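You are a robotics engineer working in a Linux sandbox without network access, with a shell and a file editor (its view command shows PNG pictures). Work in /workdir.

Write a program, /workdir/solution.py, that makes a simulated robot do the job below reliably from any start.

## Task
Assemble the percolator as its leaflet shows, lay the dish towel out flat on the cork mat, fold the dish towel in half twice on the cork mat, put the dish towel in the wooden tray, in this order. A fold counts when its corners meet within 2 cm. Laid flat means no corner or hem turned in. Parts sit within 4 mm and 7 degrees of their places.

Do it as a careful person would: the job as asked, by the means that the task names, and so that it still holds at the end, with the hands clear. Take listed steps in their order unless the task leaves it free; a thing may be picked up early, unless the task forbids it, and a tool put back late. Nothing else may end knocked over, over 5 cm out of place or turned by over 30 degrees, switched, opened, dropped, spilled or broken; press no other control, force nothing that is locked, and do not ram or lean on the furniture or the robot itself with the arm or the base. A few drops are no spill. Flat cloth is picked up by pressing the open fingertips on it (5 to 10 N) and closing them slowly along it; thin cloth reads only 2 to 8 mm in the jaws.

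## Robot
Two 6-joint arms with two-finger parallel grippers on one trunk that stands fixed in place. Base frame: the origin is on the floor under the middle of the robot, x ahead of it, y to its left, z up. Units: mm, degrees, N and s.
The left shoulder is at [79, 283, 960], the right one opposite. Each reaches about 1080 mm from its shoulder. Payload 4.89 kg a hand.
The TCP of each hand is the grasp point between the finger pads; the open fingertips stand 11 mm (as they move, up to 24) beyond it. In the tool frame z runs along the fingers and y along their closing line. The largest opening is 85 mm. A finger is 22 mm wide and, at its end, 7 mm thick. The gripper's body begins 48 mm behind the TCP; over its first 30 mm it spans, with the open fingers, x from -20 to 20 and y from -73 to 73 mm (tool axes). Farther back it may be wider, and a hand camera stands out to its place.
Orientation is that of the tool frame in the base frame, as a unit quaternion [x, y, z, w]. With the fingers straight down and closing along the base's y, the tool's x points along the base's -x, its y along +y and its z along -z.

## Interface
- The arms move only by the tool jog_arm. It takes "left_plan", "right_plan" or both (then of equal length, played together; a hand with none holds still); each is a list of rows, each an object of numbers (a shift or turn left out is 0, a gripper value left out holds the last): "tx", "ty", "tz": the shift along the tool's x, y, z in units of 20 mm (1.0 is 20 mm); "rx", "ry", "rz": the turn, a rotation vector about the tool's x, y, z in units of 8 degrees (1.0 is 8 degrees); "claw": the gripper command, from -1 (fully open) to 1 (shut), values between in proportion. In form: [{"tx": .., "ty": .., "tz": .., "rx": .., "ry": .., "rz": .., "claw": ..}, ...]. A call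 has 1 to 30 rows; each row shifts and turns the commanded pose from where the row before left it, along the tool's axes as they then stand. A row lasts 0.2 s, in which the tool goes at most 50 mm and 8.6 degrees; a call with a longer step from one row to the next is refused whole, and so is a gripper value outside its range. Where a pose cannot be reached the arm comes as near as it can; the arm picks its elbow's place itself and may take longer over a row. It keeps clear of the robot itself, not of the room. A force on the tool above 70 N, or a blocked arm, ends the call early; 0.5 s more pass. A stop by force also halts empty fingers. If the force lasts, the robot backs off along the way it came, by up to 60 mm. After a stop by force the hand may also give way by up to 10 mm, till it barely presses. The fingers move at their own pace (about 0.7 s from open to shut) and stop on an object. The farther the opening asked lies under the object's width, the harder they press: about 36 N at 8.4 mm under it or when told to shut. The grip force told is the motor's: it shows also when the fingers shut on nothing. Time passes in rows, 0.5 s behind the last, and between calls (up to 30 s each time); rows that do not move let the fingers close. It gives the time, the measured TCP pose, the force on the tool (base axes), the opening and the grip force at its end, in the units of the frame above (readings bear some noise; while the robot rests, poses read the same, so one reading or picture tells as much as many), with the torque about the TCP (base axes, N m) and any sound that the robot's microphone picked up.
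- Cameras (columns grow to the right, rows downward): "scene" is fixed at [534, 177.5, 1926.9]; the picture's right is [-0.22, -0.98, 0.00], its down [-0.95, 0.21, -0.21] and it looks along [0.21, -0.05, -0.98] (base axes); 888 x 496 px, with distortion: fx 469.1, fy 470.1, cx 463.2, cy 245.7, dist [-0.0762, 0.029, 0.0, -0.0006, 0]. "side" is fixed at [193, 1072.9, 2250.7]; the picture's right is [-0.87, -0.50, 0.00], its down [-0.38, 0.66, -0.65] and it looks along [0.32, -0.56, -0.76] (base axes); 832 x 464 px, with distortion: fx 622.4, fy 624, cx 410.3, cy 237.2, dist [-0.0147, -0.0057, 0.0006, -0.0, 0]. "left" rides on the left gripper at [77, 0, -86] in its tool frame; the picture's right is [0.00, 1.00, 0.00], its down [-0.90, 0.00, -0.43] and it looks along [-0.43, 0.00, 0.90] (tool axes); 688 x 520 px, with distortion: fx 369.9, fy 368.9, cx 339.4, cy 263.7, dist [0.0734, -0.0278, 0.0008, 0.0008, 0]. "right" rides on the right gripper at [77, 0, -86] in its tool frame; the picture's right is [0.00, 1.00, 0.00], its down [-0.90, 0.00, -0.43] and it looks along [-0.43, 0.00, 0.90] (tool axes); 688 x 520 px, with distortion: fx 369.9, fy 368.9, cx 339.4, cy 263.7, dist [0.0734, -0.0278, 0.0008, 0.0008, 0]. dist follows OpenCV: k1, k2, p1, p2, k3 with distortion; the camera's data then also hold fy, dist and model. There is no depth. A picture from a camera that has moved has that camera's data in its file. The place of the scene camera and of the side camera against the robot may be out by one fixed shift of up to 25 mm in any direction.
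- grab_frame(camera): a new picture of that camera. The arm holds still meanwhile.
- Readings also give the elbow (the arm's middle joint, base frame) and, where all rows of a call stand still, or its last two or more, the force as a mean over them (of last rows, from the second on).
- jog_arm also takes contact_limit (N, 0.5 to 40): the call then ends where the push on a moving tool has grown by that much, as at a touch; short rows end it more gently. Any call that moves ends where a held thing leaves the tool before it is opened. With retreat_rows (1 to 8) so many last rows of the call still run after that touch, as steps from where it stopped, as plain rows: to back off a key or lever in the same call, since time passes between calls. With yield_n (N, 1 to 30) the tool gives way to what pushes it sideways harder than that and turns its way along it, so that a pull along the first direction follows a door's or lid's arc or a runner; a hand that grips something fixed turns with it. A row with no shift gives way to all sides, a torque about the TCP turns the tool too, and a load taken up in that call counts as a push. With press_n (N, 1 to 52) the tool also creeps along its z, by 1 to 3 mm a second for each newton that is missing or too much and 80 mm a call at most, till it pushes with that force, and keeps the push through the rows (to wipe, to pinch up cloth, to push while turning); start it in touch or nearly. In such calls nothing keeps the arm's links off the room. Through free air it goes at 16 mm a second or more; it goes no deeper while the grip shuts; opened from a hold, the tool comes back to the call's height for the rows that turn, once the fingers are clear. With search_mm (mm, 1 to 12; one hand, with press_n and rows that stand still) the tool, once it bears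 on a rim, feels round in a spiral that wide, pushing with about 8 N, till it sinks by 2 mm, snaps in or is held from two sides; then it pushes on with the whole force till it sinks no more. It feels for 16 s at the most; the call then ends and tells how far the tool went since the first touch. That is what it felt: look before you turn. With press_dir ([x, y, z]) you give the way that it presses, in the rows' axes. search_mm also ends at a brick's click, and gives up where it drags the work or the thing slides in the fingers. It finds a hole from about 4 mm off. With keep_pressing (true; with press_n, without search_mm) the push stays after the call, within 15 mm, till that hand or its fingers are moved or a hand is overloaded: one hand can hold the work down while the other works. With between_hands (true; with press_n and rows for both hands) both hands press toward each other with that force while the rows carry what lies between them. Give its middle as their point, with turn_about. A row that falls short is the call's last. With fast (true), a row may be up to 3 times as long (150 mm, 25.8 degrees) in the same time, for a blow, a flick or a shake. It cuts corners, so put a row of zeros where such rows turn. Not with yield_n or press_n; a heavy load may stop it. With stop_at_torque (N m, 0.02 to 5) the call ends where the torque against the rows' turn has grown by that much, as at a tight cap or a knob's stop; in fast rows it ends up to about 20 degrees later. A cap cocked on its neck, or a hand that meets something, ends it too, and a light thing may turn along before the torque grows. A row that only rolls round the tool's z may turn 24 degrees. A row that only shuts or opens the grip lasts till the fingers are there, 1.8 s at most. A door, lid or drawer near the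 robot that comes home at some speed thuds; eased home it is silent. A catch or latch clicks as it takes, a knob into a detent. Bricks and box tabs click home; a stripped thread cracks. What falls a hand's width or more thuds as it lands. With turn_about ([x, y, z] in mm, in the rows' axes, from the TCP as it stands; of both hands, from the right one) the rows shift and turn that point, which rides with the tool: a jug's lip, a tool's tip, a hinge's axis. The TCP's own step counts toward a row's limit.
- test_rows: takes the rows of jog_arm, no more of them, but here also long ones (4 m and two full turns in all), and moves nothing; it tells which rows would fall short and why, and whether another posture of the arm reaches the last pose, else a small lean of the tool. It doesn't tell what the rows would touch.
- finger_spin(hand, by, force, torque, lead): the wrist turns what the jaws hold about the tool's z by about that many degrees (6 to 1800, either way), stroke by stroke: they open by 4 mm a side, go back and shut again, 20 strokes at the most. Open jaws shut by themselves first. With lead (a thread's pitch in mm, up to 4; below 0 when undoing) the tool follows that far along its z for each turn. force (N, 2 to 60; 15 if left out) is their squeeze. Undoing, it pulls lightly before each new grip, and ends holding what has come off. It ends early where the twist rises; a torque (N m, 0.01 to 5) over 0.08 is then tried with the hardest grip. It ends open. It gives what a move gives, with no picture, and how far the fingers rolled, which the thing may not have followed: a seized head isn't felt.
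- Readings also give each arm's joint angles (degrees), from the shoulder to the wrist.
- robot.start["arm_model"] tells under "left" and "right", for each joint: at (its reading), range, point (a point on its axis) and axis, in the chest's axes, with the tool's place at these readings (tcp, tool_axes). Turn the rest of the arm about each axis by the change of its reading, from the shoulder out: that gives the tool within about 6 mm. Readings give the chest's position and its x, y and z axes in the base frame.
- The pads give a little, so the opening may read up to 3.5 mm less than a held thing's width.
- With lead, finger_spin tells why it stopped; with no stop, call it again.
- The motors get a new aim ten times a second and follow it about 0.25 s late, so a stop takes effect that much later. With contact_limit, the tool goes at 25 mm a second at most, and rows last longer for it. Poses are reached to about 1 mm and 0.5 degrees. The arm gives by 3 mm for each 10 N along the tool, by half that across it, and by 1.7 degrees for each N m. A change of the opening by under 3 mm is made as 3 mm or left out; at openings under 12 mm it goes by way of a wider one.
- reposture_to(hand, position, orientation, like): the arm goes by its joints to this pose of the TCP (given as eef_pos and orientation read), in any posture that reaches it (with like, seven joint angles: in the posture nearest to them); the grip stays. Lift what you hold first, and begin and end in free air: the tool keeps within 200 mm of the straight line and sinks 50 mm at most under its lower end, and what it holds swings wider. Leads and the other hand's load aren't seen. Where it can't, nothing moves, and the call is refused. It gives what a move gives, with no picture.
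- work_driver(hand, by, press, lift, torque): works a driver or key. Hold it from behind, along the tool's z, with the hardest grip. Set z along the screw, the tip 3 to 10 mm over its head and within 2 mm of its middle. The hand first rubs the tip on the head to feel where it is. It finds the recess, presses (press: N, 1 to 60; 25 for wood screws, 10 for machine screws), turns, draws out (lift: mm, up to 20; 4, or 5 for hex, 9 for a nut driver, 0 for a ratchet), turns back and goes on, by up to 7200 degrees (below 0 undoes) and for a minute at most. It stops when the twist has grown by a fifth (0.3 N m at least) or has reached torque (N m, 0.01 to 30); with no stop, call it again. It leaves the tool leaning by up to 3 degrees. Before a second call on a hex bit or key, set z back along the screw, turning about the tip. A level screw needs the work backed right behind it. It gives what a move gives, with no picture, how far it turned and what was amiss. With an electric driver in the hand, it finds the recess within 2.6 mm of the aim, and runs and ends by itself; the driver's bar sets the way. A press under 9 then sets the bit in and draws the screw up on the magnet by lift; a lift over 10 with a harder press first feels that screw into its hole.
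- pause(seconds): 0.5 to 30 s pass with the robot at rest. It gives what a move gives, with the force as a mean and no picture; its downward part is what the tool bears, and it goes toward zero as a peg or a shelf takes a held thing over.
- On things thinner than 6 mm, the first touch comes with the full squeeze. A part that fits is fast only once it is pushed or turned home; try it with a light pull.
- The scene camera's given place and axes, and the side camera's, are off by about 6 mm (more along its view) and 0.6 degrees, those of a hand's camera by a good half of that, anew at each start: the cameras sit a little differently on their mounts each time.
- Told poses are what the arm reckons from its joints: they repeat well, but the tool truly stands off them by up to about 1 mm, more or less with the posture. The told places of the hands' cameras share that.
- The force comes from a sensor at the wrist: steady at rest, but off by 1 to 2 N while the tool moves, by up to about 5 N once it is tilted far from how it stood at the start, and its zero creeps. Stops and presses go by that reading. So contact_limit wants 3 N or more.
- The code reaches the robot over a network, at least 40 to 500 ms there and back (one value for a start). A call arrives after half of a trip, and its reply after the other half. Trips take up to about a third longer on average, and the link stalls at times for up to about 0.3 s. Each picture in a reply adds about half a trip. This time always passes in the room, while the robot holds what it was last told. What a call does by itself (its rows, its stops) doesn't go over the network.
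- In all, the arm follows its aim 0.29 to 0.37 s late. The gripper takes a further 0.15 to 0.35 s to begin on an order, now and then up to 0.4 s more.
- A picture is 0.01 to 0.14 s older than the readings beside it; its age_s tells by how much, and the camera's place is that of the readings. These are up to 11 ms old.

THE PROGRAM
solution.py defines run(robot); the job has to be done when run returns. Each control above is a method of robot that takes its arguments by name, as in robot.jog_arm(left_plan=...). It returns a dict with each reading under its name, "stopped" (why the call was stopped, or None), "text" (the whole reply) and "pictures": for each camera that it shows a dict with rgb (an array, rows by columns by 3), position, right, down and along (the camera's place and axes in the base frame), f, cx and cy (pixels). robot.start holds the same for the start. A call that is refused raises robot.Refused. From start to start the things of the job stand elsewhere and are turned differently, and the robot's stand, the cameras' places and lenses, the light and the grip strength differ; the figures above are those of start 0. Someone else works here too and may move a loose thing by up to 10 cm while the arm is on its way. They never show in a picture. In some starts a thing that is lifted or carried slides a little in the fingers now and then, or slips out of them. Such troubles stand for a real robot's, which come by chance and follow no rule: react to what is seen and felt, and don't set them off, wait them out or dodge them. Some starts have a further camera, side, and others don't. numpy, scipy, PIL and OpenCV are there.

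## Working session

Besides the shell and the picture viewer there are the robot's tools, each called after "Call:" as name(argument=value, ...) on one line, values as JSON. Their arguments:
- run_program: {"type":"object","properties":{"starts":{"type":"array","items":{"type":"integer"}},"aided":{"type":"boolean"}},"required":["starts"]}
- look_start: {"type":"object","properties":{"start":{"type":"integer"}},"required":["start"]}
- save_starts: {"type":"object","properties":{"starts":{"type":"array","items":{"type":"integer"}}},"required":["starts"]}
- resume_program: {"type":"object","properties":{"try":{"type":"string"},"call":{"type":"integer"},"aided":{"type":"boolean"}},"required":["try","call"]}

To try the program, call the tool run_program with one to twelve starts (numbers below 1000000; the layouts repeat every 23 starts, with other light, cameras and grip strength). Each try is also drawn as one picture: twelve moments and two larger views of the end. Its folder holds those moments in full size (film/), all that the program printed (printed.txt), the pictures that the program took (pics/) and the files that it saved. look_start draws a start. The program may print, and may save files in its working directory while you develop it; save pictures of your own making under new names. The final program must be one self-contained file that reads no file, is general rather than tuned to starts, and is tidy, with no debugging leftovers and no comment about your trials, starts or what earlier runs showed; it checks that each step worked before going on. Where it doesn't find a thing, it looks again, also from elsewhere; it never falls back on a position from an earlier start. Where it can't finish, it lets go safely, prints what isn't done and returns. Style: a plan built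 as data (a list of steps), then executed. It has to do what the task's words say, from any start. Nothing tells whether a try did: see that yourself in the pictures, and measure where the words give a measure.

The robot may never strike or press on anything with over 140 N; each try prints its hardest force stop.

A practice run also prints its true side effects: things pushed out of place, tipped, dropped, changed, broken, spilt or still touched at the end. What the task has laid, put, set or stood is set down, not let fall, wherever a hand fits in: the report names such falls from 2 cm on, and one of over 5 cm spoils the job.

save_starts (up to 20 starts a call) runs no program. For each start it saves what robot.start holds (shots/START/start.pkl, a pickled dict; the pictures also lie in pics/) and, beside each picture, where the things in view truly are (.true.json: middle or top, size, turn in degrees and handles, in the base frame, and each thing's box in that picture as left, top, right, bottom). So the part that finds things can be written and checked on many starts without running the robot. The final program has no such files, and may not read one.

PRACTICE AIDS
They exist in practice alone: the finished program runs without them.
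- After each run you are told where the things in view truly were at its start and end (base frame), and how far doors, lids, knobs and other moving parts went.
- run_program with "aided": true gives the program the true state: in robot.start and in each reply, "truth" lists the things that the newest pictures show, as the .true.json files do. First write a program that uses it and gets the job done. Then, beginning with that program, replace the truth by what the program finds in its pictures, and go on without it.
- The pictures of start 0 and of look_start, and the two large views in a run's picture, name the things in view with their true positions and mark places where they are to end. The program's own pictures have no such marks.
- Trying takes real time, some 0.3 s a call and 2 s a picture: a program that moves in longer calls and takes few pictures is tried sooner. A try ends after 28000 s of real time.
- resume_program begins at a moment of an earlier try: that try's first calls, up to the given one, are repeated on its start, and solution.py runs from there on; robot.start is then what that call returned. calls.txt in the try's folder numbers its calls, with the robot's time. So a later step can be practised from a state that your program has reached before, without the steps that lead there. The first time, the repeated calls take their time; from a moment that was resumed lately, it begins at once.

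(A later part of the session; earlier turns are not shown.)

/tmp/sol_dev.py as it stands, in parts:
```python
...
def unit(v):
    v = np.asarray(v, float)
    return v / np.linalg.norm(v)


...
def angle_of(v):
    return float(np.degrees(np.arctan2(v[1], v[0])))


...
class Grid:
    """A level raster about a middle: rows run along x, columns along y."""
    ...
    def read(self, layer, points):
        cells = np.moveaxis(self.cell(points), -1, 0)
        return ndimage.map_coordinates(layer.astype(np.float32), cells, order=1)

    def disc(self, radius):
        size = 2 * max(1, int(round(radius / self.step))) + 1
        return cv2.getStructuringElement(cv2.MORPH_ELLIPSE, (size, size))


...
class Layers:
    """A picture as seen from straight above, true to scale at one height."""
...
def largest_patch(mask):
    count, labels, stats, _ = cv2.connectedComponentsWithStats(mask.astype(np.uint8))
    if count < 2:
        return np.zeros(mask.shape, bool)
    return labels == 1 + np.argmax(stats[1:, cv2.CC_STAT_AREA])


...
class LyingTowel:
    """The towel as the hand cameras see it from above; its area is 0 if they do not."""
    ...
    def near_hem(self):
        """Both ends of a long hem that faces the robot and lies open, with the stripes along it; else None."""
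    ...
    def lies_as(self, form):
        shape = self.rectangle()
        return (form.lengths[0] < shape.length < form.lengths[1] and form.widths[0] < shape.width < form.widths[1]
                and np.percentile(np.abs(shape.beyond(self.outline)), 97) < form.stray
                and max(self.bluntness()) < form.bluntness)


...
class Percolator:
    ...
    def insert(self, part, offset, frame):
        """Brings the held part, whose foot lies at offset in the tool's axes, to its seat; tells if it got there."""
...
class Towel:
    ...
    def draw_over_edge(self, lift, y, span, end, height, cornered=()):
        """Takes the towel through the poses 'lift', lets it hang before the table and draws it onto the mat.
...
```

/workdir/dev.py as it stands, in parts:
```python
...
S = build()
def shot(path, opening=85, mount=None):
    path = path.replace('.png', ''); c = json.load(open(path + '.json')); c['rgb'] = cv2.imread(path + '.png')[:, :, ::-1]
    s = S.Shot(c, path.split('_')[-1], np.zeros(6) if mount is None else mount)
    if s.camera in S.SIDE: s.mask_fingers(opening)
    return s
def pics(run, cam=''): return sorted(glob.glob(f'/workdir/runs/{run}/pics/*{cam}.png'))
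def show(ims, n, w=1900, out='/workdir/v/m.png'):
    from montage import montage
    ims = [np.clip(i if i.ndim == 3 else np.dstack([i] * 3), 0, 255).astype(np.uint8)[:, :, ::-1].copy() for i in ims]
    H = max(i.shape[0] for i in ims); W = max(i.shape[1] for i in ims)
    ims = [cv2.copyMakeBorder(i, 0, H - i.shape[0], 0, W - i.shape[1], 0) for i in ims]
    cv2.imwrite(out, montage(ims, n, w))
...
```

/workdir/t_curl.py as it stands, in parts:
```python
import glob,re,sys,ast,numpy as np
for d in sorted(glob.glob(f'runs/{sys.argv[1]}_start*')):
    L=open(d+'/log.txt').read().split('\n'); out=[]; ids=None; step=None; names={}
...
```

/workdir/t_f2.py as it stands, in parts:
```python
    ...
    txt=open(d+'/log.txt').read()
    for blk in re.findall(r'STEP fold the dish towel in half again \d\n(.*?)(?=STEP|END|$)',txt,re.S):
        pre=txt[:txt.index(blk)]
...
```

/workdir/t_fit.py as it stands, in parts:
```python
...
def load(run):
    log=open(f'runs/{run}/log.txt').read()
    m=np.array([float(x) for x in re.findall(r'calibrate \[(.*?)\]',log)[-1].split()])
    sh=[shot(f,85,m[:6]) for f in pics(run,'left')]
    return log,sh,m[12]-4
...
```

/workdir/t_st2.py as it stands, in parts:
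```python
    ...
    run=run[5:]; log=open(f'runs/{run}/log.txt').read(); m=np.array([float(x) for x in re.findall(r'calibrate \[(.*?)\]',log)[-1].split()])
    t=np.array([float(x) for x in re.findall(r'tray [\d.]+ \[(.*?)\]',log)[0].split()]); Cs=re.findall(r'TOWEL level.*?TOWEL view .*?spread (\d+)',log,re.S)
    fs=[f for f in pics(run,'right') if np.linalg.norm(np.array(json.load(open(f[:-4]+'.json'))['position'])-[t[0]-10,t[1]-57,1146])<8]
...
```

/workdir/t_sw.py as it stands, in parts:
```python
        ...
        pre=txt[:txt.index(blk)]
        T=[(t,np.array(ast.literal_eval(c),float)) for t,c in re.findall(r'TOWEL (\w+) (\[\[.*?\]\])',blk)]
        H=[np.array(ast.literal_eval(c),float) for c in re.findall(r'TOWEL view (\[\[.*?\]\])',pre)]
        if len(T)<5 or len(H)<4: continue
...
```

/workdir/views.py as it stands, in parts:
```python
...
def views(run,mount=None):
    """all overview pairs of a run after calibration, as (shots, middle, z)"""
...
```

```bash
cd /workdir && sed -n "63,135p" runs/046_start167/log.txt | grep -v "lowest_corner r" | cut -c1-200; grep -h "  span\|  flap \|TOWEL flaps" runs/046_start166/log.txt runs/045_start160/log.txt runs/042_start142/log.txt | cut -c1-200
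```

```text
  seen [803.  58.] b86 415x156 stray 54.2/68 area 0.47 blunt [60 14 40 16] True sides [172, 400, 251, 316, 473, 178]
 . pick_up r765 t121  l[627,425,1045] w54.4 r[839,-131,893] w54.0
 . pick_up r769 t122  l[627,425,1045] w54.4 r[840,-132,804] w54.0
 . pick_up r779 t125 stopped in row 2 (right hand): the force on the tool changed by as muc l[627,425,1045] w54.4 r[841,-132,766] w54.0
 . pinch r835 t134  l[627,425,1045] w54.4 r[841,-131,770] w4.0
TOWEL held [[846,286,745],[703,189,750],[822,-177,752],[689,9,746]] 0.44 776.0 spread 464
 . hang_up r880 t140  l[540,207,1113] w54.4 r[776,41,1494] w3.6
TOWEL held [[803,71,1103],[841,63,1157],[804,5,1469],[828,51,1307]] 0.09 1496.0 spread 372
  tip [ 783.3   98.8 1096.8] miss 3.9 3
TOWEL hanging [[797,68,1104],[839,71,1158],[804,5,1469],[826,52,1307]] 0.09 1496.0 spread 370
 . grip r947 t151  l[778,102,1112] w1.7 r[776,41,1495] w4.0
  span 388
 . hand_over r983 t155  l[778,60,1190] w1.7 r[779,-157,973] w3.6
 . grip r996 t157  l[777,60,1190] w1.7 r[779,-157,972] w84.8
 . hang_up r1029 t162  l[778,38,1500] w1.7 r[540,-126,1114] w84.8
TOWEL held [[815,33,1476],[702,65,1352],[718,24,1070],[684,1,1139]] 0.08 1517.0 spread 418
  tip [ 723.8   25.1 1070.3] miss 0.8 3
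TOWEL hanging [[815,33,1477],[702,66,1352],[722,26,1070],[686,4,1139]] 0.08 1518.0 spread 418
 . grip r1107 t173  l[778,39,1500] w1.7 r[719,22,1086] w2.1
  span 418
 . draw_over_edge r1165 t179  l[551,257,1083] w1.7 r[550,-158,1083] w2.1
TOWEL hung [[566,282,1050],[524,185,917],[551,-171,1081],[542,-42,820]] 0.23 1112.0 spread 454
 . draw_over_edge r1206 t183  l[856,255,803] w1.7 r[854,-160,803] w2.1
TOWEL held [[850,280,767],[704,185,748],[853,-172,801],[615,-42,745]] 0.51 833.0 spread 453
  weave 19.0 0.88
 . grip r1222 t185  l[856,255,803] w34.9 r[854,-159,803] w2.1
 . take_flap_corner r1231 t186  l[856,255,933] w34.9 r[854,-159,803] w2.1
 . take_flap_corner r1245 t189  l[667,197,957] w85.3 r[854,-159,803] w2.1
TOWEL flaps [[843,305,747],[704,184,749],[853,-172,801],[615,-43,745]] 0.59 803.0 spread 480
  flap left [616.  132.6] [ 854.5 -159.3  802.8] [(array([706. , 183.6]), 96, 374)]
TROUBLE no corner of a flap lies free
 . grip r1256 t191  l[666,197,957] w45.1 r[855,-159,803] w44.7
 . withdraw r1259 t192  l[666,196,957] w45.1 r[860,-145,935] w44.7
STEP lay the dish towel out flat on the cork mat 2
 . overview r1261 t195  l[757,172,1091] w85.3 r[757,-84,1090] w84.8
TOWEL view [[843,305,747],[704,184,749],[866,-188,761],[615,-42,746]] 0.6 777.0 spread 494
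  seen [782.  75.] b81 424x182 stray 52.1/67 area 0.61 blunt [10 24  7 31] True sides [184, 406, 291, 415, 494, 243]
  near hem (np.float32(0.77), [(array([706. , 182.4]), 97), (array([ 872. , -187.6]), 63)])
  near hem (np.float32(0.77), [(array([706. , 182.4]), 97), (array([ 872. , -187.6]), 63)])
 . slide r1272 t198  l[744,181,802] w0.0 r[892,-147,802] w0.0
 . slide r1276 t199  l[744,182,774] w0.0 r[892,-146,773] w0.0
 . slide r1337 t206  l[608,185,770] w0.0 r[609,-177,768] w0.0
 . slide r1350 t207  l[606,185,826] w0.0 r[607,-178,824] w0.0
TOWEL slid [[496,107,325],[520,78,158],[689,-72,1],[538,156,1]] 0.19 363.0 spread 417
 . scoop_up r1363 t210  l[578,184,742] w51.7 r[576,-176,742] w52.5
TOWEL under [[387,169,3],[507,94,1],[705,-60,1],[526,147,1]] 0.31 51.0 spread 392
 . scoop_up r1366 t211  l[570,184,769] w51.7 r[570,-177,769] w52.5
TOWEL scooped [[387,169,3],[507,94,1],[705,-60,1],[526,147,1]] 0.31 51.0 spread 392
 . scoop_up r1369 t213  l[569,184,751] w14.5 r[568,-177,751] w14.1
TOWEL closing [[387,169,3],[507,94,1],[705,-60,1],[526,147,1]] 0.31 51.0 spread 392
 . grip r1372 t215  l[569,184,751] w0.0 r[568,-176,751] w0.0
TOWEL held [[387,169,3],[507,94,1],[705,-60,1],[526,147,1]] 0.31 51.0 spread 392
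TROUBLE the left hand has no cloth in its fingers
 . grip r1375 t217  l[569,184,751] w44.7 r[568,-176,751] w45.1
 . withdraw r1379 t218  l[527,184,934] w44.7 r[524,-177,934] w45.1
STEP lay the dish towel out flat on the cork mat 3
 . overview r1385 t222  l[601,180,1090] w84.8 r[600,-77,1090] w85.3
TOWEL view [[387,169,3],[507,94,1],[705,-60,1],[526,147,1]] 0.31 51.0 spread 392
  seen [560. -58.] b-63 108x54 stray 11.1/12 area 0.05 blunt [22 25 28 31] True sides [142, 251, 274, 141, 392, 56]
 . pick_up r1394 t226  l[628,424,1045] w54.0 r[561,-53,893] w54.0
 . pick_up r1397 t228  l[628,424,1045] w54.0 r[561,-52,804] w54.0
 . pick_up r1402 t230  l[628,424,1045] w54.0 r[561,-53,754] w54.0
 . pinch r1410 t234  l[628,424,1045] w54.0 r[561,-53,712] w0.0
TOWEL held [[387,169,3],[507,94,1],[705,-60,1],[526,147,1]] 0.31 51.0 spread 392
TROUBLE the right hand has no cloth in its fingers
  span 292
  span 422
TOWEL flaps [[851,-277,797],[613,-142,745],[849,197,748],[698,92,745]] 0.57 800.0 spread 477
  flap left [613.8  33.2] [ 853.5 -262.1  803. ] [(array([698.8,  90.2]), 100, 385)]
  span 425
  span 462
TOWEL flaps [[855,-289,806],[637,-134,745],[862,207,757],[656,51,745]] 0.55 806.0 spread 498
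  flap left [615.1  34.4] [ 854.8 -279.3  804.1] [(array([657.1,  50.4]), 100, 384)]
  span 360
  span 452
TOWEL flaps [[852,-397,792],[802,-287,745],[856,95,745],[877,-179,757]] 0.31 795.0 spread 494
  flap left [614.5 -64.3] [ 855.5 -374.4  802.2] []
  span 414
  span 452
TOWEL flaps [[852,90,802],[634,-58,745],[857,-395,751],[654,-238,745]] 0.54 818.0 spread 488
  flap right [ 615. -235.] [852.8  73.6 803.5] [(array([ 655., -236.]), 99, 367)]
  span 265
  span 453
TOWEL flaps [[791,-307,762],[639,-142,745],[852,192,801],[697,-10,745]] 0.48 819.0 spread 504
  flap right [ 614.5 -136.2] [853.5 173.5 802.9] [(array([ 639.5, -141.2]), 97, 381)]
  span 433
  span 453
TOWEL flaps [[861,-304,745],[650,-150,745],[853,190,809],[640,46,745]] 0.53 810.0 spread 498
  flap right [ 614.2 -136.1] [853.8 173.  803.7] [(array([ 649.2, -148.1]), 96, 381)]
```

View /workdir/runs/046_start167/film.png

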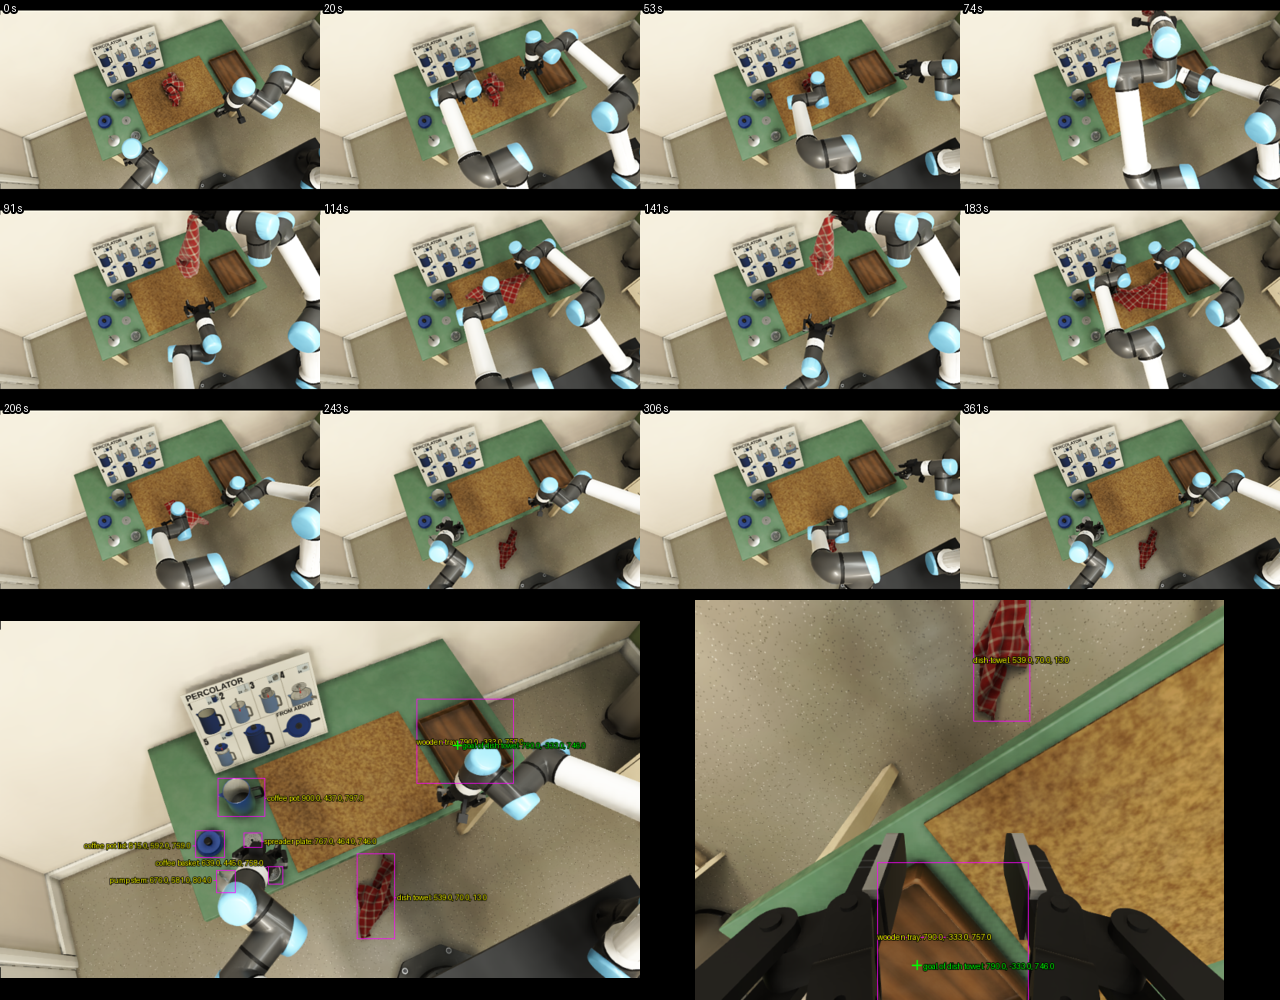

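```bash
cd /workdir && cat views.py; cat > t_sv.py <<'EOF'
from views import *
import ast,sys,pickle
R=[]
for d in sorted(glob.glob(f'runs/{sys.argv[1]}_start*')):
    run=d[5:]; log=open(d+'/log.txt').read()
    if 'VARIANT' not in log: continue
    t=np.array([float(x) for x in re.findall(r'tray [\d.]+ \[(.*?)\]',log)[0].split()])
    F=[np.array(ast.literal_eval(c),float) for c in re.findall(r'TOWEL view (\[\[.*?\]\])',log[:log.index('STEP fold')])][-1]; s=1 if F[:,1].mean()>0 else -1
    o=sorted(range(4),key=lambda k:(F[k,0]>F[:,0].mean(), s*F[k,1]>s*F[:,1].mean()))
    blks=log.split('VARIANT ')[1:]; sc=pics(run,'scene')[-len(blks):]; lf=pics(run,'left'); num=lambda f:int(f.split('/')[-1].split('_')[0])
    for b,f in zip(blks,sc):
        v=[float(x) for x in b.split('\n')[0].split()]; T={k:np.array(ast.literal_eval(c),float) for k,c in re.findall(r'TOWEL (\w+) (\[\[.*?\]\])',b)}
        g=S.Grid(t,150,130,1.0); sh=shot(f); L=S.Layers(sh,g,752); red=L.red
        m=cv2.morphologyEx((red>0.3).astype(np.uint8),cv2.MORPH_CLOSE,g.disc(12)); m=S.largest_patch(m)
        rows=np.nonzero(m.sum(axis=1)>60)[0]; top=rows.max(); W=[m[top-k-15:top-k].sum(axis=1).mean() for k in (10,60,110)]
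        cy=[g.xy[top-k,:,1][m[top-k]].mean()-t[1] for k in (20,130)]
        spread=max(np.linalg.norm(a-b) for a in T['down'] for b in T['down'])
        lfs=[x for x in lf if num(x)<num(f)][-2:]
        R.append(dict(run=run,v=v,W=W,cy=cy,far=g.xy[top,0,0]-t[0],spread=spread,lev=(T['level'][o[3]]-T['level'][o[2]])*[1,s,1],dn=(T['down'][o[3]]-T['down'][o[2]])*[1,s,1],scene=f,left=lfs))
pickle.dump(R,open('/tmp/sv.pkl','wb'))
for run in sorted({r['run'] for r in R}):
    Q=sorted([r for r in R if r['run']==run],key=lambda r:r['v'][2:])
    print(run[9:],'o%d s%d'%tuple(Q[0]['v'][:2]),' | '.join('%d%s%s w%d/%d s%d'%(r['v'][2],'ST'[int(r['v'][3])],'0+'[r['v'][4]>0],r['W'][0],r['W'][2],r['spread']) for r in Q))
for name,k in (('tilt',2),('taut',3),('swing',4)):
    for val in sorted({r['v'][k] for r in R}):
        Q=[r for r in R if r['v'][k]==val]
        dev=lambda key,i=None:np.mean([ (r[key] if i is None else r[key][i])-np.mean([(q[key] if i is None else q[key][i]) for q in R if q['run']==r['run']]) for r in Q])
        print(name,val,len(Q),'dW',[round(dev('W',i),1) for i in range(3)],'dspread %.1f'%dev('spread'),'n>20',sum(r['spread']>20 for r in Q),'skew %.1f'%np.mean([(r['cy'][0]-r['cy'][1])*r['v'][1] for r in Q]),'far %.1f'%np.mean([r['far'] for r in Q]))
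EOF
python3 t_sv.py 046
```

```text
from dev import *
import re
S.note=lambda *a:None
def views(run,mount=None):
    """all overview pairs of a run after calibration, as (shots, middle, z)"""
    log=open(f'runs/{run}/log.txt').read()
    c=re.findall(r'calibrate \[(.*?)\]',log)
    m=np.array([float(x) for x in c[-1].split()]) if c else np.array([-.2,.3,-.1,-1.4,-3.3,-4.8,0,-.2,-.2,-.9,.8,-2.1,743.8])
    fs=[f for f in pics(run) if ('left' in f or 'right' in f) and not f.split('/')[-1].startswith('000')]
    out=[]
    for a,b in zip(fs,fs[1:]):
        na,nb=int(a.split('/')[-1].split('_')[0]),int(b.split('/')[-1].split('_')[0])
        if 'left' in a and 'right' in b and nb==na+1 and (na>20 or not c):
            ca=json.load(open(a[:-4]+'.json'))
            if ca['along'][2]<-.85 and ca['along'][1]<-.35 and ca['position'][2]>1150:
                sh=[shot(a,85,m[:6]),shot(b,85,m[6:12])]
                out.append((na,sh,(sh[0].told_place+sh[1].told_place)[:2]/2+(20,0),m[12]+2))
    return out
def picture(sh,mid,z,half=(200,260)):
    g=S.Grid(mid,*half,1.0); ims=[s.sample(g.points(z)) for s in sh]
    left=(g.xy[...,1]>mid[1])&ims[0][1]|~ims[1][1]
    return np.where(left[...,None],ims[0][0],ims[1][0])[::-1,::-1].copy()
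162 o30 s1 4S+ w138/131 s14 | 4T0 w132/114 s28 | 4T+ w148/137 s24 | 25S+ w148/138 s24 | 25T0 w147/139 s21
163 o18 s-1 4S0 w148/148 s11 | 4S+ w150/149 s17 | 4T0 w149/146 s14 | 4T+ w148/148 s9 | 25S+ w150/148 s9 | 25T0 w149/147 s13
164 o42 s1 4S+ w128/110 s17 | 25S0 w117/115 s15 | 25T0 w145/137 s16 | 25T+ w147/139 s15
165 o30 s1 4S0 w128/122 s41 | 4S+ w137/122 s40 | 4T0 w124/121 s43 | 4T+ w123/121 s32 | 25S0 w112/121 s21 | 25S+ w121/120 s40 | 25T0 w128/122 s42 | 25T+ w133/123 s25
168 o18 s1 4S+ w144/142 s14 | 4T+ w145/141 s17 | 25S+ w145/142 s17 | 25T0 w144/142 s17 | 25T+ w144/142 s16
169 o42 s-1 4S0 w145/126 s13 | 4T0 w137/124 s11 | 25S0 w144/135 s14 | 25T0 w144/132 s14 | 25T+ w143/131 s12
170 o42 s1 4S0 w129/120 s13 | 4S+ w145/127 s12 | 25S0 w129/122 s11 | 25S+ w142/131 s12 | 25T0 w139/132 s11
171 o30 s1 4S0 w139/120 s14 | 4S+ w138/118 s16 | 4T0 w147/136 s18 | 4T+ w147/136 s16 | 25T+ w147/137 s15
172 o30 s1 4S0 w135/128 s24 | 25T0 w135/128 s24 | 25T+ w129/133 s21
173 o18 s1 4S0 w133/118 s59 | 4S+ w142/134 s23 | 25S+ w141/138 s24 | 25T0 w142/139 s24
tilt 4.0 25 dW [np.float64(-0.6), np.float64(-1.9), np.float64(-2.6)] dspread 1.3 n>20 9 skew -0.4 far 110.0
tilt 25.0 25 dW [np.float64(0.6), np.float64(1.9), np.float64(2.6)] dspread -1.3 n>20 10 skew 2.5 far 111.3
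taut 0.0 25 dW [np.float64(-1.4), np.float64(-1.5), np.float64(-2.1)] dspread 0.1 n>20 9 skew -0.1 far 111.2
taut 1.0 25 dW [np.float64(1.4), np.float64(1.5), np.float64(2.1)] dspread -0.1 n>20 10 skew 2.3 far 110.1
swing 0.0 25 dW [np.float64(-1.6), np.float64(-0.8), np.float64(-1.2)] dspread 1.3 n>20 10 skew 4.0 far 111.1
swing 0.5 25 dW [np.float64(1.6), np.float64(0.8), np.float64(1.2)] dspread -1.3 n>20 9 skew -1.8 far 110.2
```

```bash
cd /workdir && cat > /tmp/v.py <<'EOF'
import sys; sys.path.insert(0,'/workdir')
from views import *
import pickle
R=pickle.load(open('/tmp/sv.pkl','rb'))
for run in sorted({r['run'] for r in R}):
    Q=[r for r in R if r['run']==run]
    print(run[9:],'o%d s%d'%tuple(Q[0]['v'][:2]),' | '.join('%d%s%s w%d/%d s%d y%d'%(r['v'][2],'ST'[int(r['v'][3])],'0+'[r['v'][4]>0],r['W'][0],r['W'][2],r['spread'],r['dn'][1]) for r in Q))
ims=[]
for n in sys.argv[1:]:
    for r in [r for r in R if r['run'].endswith(n)][:3]:
        for f in r['left']:
            im=cv2.imread(f)[:,:,::-1][::-1,::-1].copy(); cv2.putText(im,f"{n} {r['v']}",(5,30),0,1,(255,255,0),2); ims.append(im)
show(ims,6,2000)
EOF
python3 /tmp/v.py 162 164 165 173 163
```

```text
162 o30 s1 4T0 w132/114 s28 y6 | 4T+ w148/137 s24 y7 | 25S+ w148/138 s24 y6 | 25T0 w147/139 s21 y7 | 4S+ w138/131 s14 y5
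163 o18 s-1 4S0 w148/148 s11 y9 | 4T+ w148/148 s9 y6 | 25S+ w150/148 s9 y6 | 25T0 w149/147 s13 y6 | 4T0 w149/146 s14 y6 | 4S+ w150/149 s17 y10
164 o42 s1 25T0 w145/137 s16 y6 | 25T+ w147/139 s15 y6 | 25S0 w117/115 s15 y5 | 4S+ w128/110 s17 y5
165 o30 s1 4S+ w137/122 s40 y7 | 4S0 w128/122 s41 y6 | 4T0 w124/121 s43 y7 | 25S+ w121/120 s40 y7 | 25T0 w128/122 s42 y7 | 4T+ w123/121 s32 y6 | 25T+ w133/123 s25 y5 | 25S0 w112/121 s21 y4
168 o18 s1 25T+ w144/142 s16 y4 | 25S+ w145/142 s17 y5 | 25T0 w144/142 s17 y5 | 4S+ w144/142 s14 y5 | 4T+ w145/141 s17 y4
169 o42 s-1 4T0 w137/124 s11 y7 | 25T+ w143/131 s12 y6 | 4S0 w145/126 s13 y6 | 25T0 w144/132 s14 y6 | 25S0 w144/135 s14 y6
170 o42 s1 4S0 w129/120 s13 y9 | 25S+ w142/131 s12 y10 | 25S0 w129/122 s11 y10 | 4S+ w145/127 s12 y10 | 25T0 w139/132 s11 y10
171 o30 s1 4T0 w147/136 s18 y6 | 4T+ w147/136 s16 y5 | 4S0 w139/120 s14 y4 | 4S+ w138/118 s16 y5 | 25T+ w147/137 s15 y3
172 o30 s1 25T+ w129/133 s21 y-4 | 4S0 w135/128 s24 y6 | 25T0 w135/128 s24 y1
173 o18 s1 4S+ w142/134 s23 y5 | 25S+ w141/138 s24 y5 | 25T0 w142/139 s24 y5 | 4S0 w133/118 s59 y44
```

View /workdir/v/m.png

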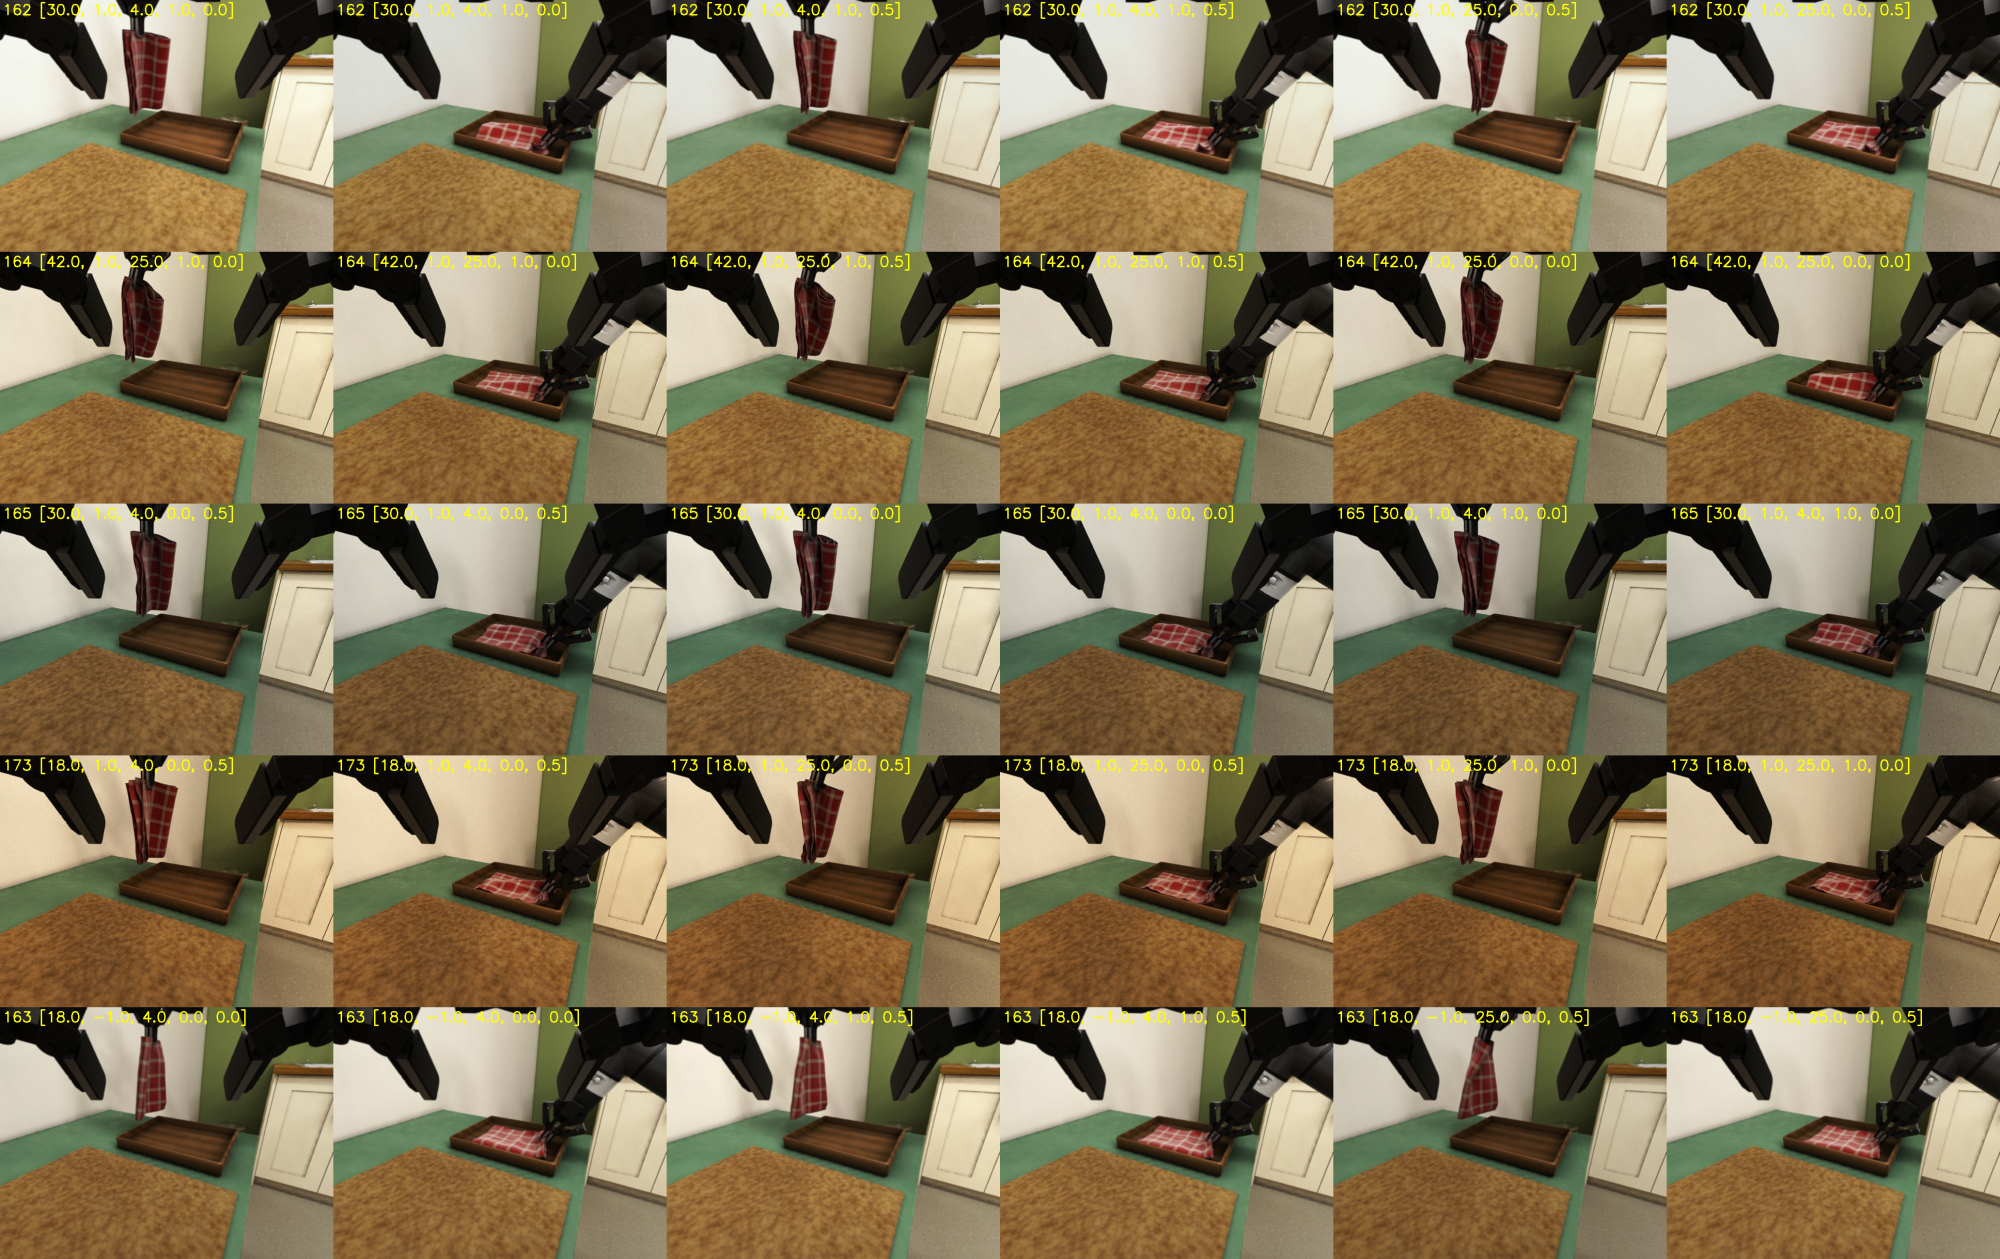

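```bash
cd /workdir && cat > t_fr.py <<'EOF'
from views import *
import sys
for pre in sys.argv[1:]:
  for d in sorted(glob.glob(f'runs/{pre}_start*')):
    run=d[5:]; out=[]
    for n,sh,mid,z in views(run)[:6]:
        t=S.LyingTowel(sh,mid,z)
        if t.area<.6*121300 or t.lies_as(S.ROUGHLY_FLAT): continue
        h=t.near_hem()
        if h is None: out.append('a%d none'%(t.area/1213)); continue
        al=S.unit(h['left']-h['right']); inw=np.array([al[1],-al[0]]); dd=(t.grid.xy[t.mask]-h['left'])@inw
        out.append('a%d front %.3f max %d b%d'%(t.area/1213,(dd<-10).sum()/121300,-dd.min(),S.angle_of(al)))
    print(run,*out,sep=' | ')
EOF
timeout 560 python3 t_fr.py 046 045 042
```

```text
046_start162 | a94 front 0.000 max 9 b84
046_start163 | a88 front 0.004 max 14 b81
046_start164
046_start165
046_start166
046_start167 | a60 front 0.238 max 171 b114
046_start168
046_start169
046_start170
046_start171
046_start172 | a87 front 0.006 max 15 b101
046_start173
045_start150
045_start151 | a93 front 0.000 max 10 b83
045_start152
045_start153
045_start154
045_start155 | a87 front 0.007 max 16 b101
045_start156
045_start157
045_start158
045_start159
045_start160 | a96 front 0.000 max 11 b86
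045_start161 | a96 front 0.000 max 10 b86
042_start138 | a88 front 0.004 max 14 b100
042_start139
042_start140
042_start141
042_start142 | a78 none | a78 none | a92 front 0.001 max 11 b85
042_start143 | a90 front 0.007 max 14 b97
042_start144 | a88 front 0.006 max 15 b81
042_start145 | a96 front 0.000 max 10 b94
042_start146 | a88 front 0.003 max 12 b99
042_start147 | a93 front 0.002 max 13 b83
042_start148
042_start149
```

```bash
cd /workdir && cat > t_sp.py <<'EOF'
import glob,re,sys,ast,numpy as np
for run in sys.argv[1:]:
  for d in sorted(glob.glob(f'runs/{run}*')):
    txt=open(d+'/log.txt').read()
    for m in re.finditer(r'  span (\d+)\n \. draw_over_edge[^\n]*l(\[.*?\]) w\S+ r(\[.*?\]) w[^\n]*\nTOWEL hung (\S+)(.*?)\n  flap (\w+) \[(.*?)\] \[.*?\] (.*?)\n(.*?)TOWEL view (\S+) (\S+)',txt,re.S):
        L,R,C=[np.array(ast.literal_eval(m[k]),float) for k in (2,3,4)]
        a,b=[int(np.argmin(np.linalg.norm(C-P,axis=1))) for P in (L,R)]
        g=np.array([float(x) for x in m[7].split()]); tips=re.findall(r'array\(\[(.*?)\]\), (\d+), (\d+)',m[8]); tp=[(np.array([float(x) for x in t[0].split(',')])-g).round().astype(int).tolist()+[int(t[2])] for t in tips]
        print(d[5:8],d[14:],'span',m[1],'corners',a,b,'apart %d'%np.linalg.norm(C[a]-C[b]),'off',[int(np.linalg.norm(C[k]-P)) for k,P in ((a,L),(b,R))],tp,'TROUBLE' in m[9],m[11])
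EOF
python3 t_sp.py 041 042 045 046 | sort -k4 -n
```

```text
046 167 span 418 corners 0 2 apart 454 off [44, 13] [[90, 51, 374]] True 0.6
046 166 span 422 corners 2 0 apart 452 off [27, 16] [[85, 57, 385]] True 0.58
046 167 span 426 corners 0 2 apart 461 off [36, 16] [[89, 55, 382]] True 0.47
041 128 span 439 corners 2 0 apart 482 off [55, 24] [[52, -12, 365]] False 0.99
042 148 span 440 corners 2 0 apart 472 off [13, 38] [[46, -15, 372]] False 0.97
045 155 span 441 corners 0 2 apart 472 off [13, 24] [[36, 17, 379]] False 0.86
046 172 span 443 corners 3 1 apart 488 off [43, 38] [[50, 41, 393]] False 0.86
045 153 span 447 corners 2 0 apart 479 off [29, 14] [[48, 30, 386]] False 0.99
041 130 span 448 corners 2 0 apart 485 off [21, 34] [[34, 4, 367]] False 0.97
041 132 span 448 corners 0 2 apart 491 off [30, 29] [] True 0.46
046 171 span 448 corners 2 0 apart 478 off [19, 17] [[64, -14, 365]] False 0.98
041 130 span 449 corners 2 0 apart 480 off [25, 17] [[42, 2, 367]] False 0.99
045 161 span 449 corners 2 0 apart 479 off [17, 30] [[46, -12, 372]] False 0.96
046 168 span 451 corners 0 2 apart 490 off [26, 24] [[42, 7, 360]] False 0.98
045 160 span 452 corners 0 2 apart 469 off [17, 7] [[40, -1, 367]] False 0.95
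045 160 span 452 corners 2 0 apart 483 off [14, 24] [] True 0.32
046 163 span 452 corners 0 2 apart 487 off [28, 15] [[18, -11, 388]] False 0.88
041 133 span 453 corners 2 0 apart 486 off [19, 17] [[47, -1, 364]] False 0.97
041 137 span 453 corners 2 0 apart 483 off [22, 18] [[47, -2, 365]] False 0.99
042 142 span 453 corners 2 0 apart 476 off [18, 10] [[25, -5, 381]] False 0.78
042 142 span 453 corners 2 0 apart 484 off [17, 21] [[35, -12, 381]] False 0.92
045 150 span 453 corners 2 0 apart 486 off [18, 18] [[24, -7, 381]] False 0.97
046 173 span 453 corners 2 0 apart 487 off [20, 20] [[16, 6, 376]] False 0.98
042 145 span 454 corners 0 2 apart 481 off [18, 21] [[54, 13, 372]] False 0.95
046 165 span 454 corners 2 0 apart 492 off [24, 49] [[58, -5, 353]] False 0.96
041 127 span 455 corners 2 0 apart 491 off [19, 27] [] True 0.52
045 158 span 455 corners 2 0 apart 493 off [17, 34] [[56, -14, 372]] False 0.98
045 152 span 456 corners 2 0 apart 484 off [17, 19] [[35, -1, 372]] False 0.98
046 164 span 456 corners 2 0 apart 488 off [22, 15] [[48, 0, 365]] False 0.98
041 132 span 457 corners 0 2 apart 479 off [16, 32] [[40, -10, 360]] False 0.91
042 147 span 457 corners 2 0 apart 487 off [18, 17] [[52, -16, 377]] False 0.93
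041 134 span 458 corners 2 0 apart 497 off [19, 31] [[13, 12, 374]] False 0.94
042 138 span 458 corners 2 0 apart 492 off [20, 22] [[38, 13, 381]] False 0.87
042 143 span 458 corners 2 0 apart 478 off [14, 19] [[30, 1, 376]] False 0.9
046 170 span 459 corners 2 0 apart 496 off [21, 37] [[41, -3, 371]] False 0.97
041 131 span 460 corners 2 0 apart 500 off [33, 24] [[36, -2, 370]] False 0.94
042 146 span 460 corners 2 0 apart 494 off [17, 20] [[29, 10, 384]] False 0.88
045 151 span 460 corners 2 0 apart 496 off [19, 26] [[31, -3, 377]] False 0.92
046 169 span 460 corners 2 0 apart 493 off [23, 16] [[38, 9, 379]] False 0.98
042 144 span 461 corners 0 2 apart 488 off [17, 20] [[26, -11, 387]] False 0.88
045 159 span 462 corners 2 0 apart 489 off [17, 14] [[34, -3, 377]] False 0.97
046 162 span 462 corners 2 0 apart 488 off [19, 15] [[32, -2, 378]] False 0.94
046 166 span 462 corners 2 0 apart 495 off [29, 9] [[42, 16, 384]] False 0.99
041 135 span 463 corners 2 0 apart 503 off [25, 20] [[52, -10, 374]] False 0.97
042 140 span 463 corners 0 2 apart 491 off [15, 16] [[28, 0, 379]] False 0.98
042 141 span 463 corners 2 0 apart 501 off [27, 20] [[45, -9, 377]] False 0.97
041 127 span 464 corners 2 0 apart 491 off [20, 12] [[22, -8, 376]] False 0.94
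041 136 span 464 corners 2 0 apart 489 off [18, 12] [[28, -7, 385]] False 0.88
045 154 span 464 corners 2 0 apart 499 off [27, 25] [[38, -4, 377]] False 0.99
042 149 span 465 corners 2 0 apart 496 off [16, 20] [[42, -4, 374]] False 0.99
042 139 span 466 corners 2 0 apart 503 off [17, 25] [[53, -13, 378]] False 0.99
041 126 span 467 corners 2 0 apart 495 off [17, 20] [[46, -3, 373]] False 0.98
045 157 span 473 corners 2 0 apart 508 off [56, 16] [[60, 0, 366]] False 0.99
041 129 span 476 corners 2 0 apart 505 off [19, 16] [[56, -13, 380]] False 0.98
045 156 span 486 corners 2 0 apart 523 off [27, 22] [[60, -8, 379]] False 1.0
```

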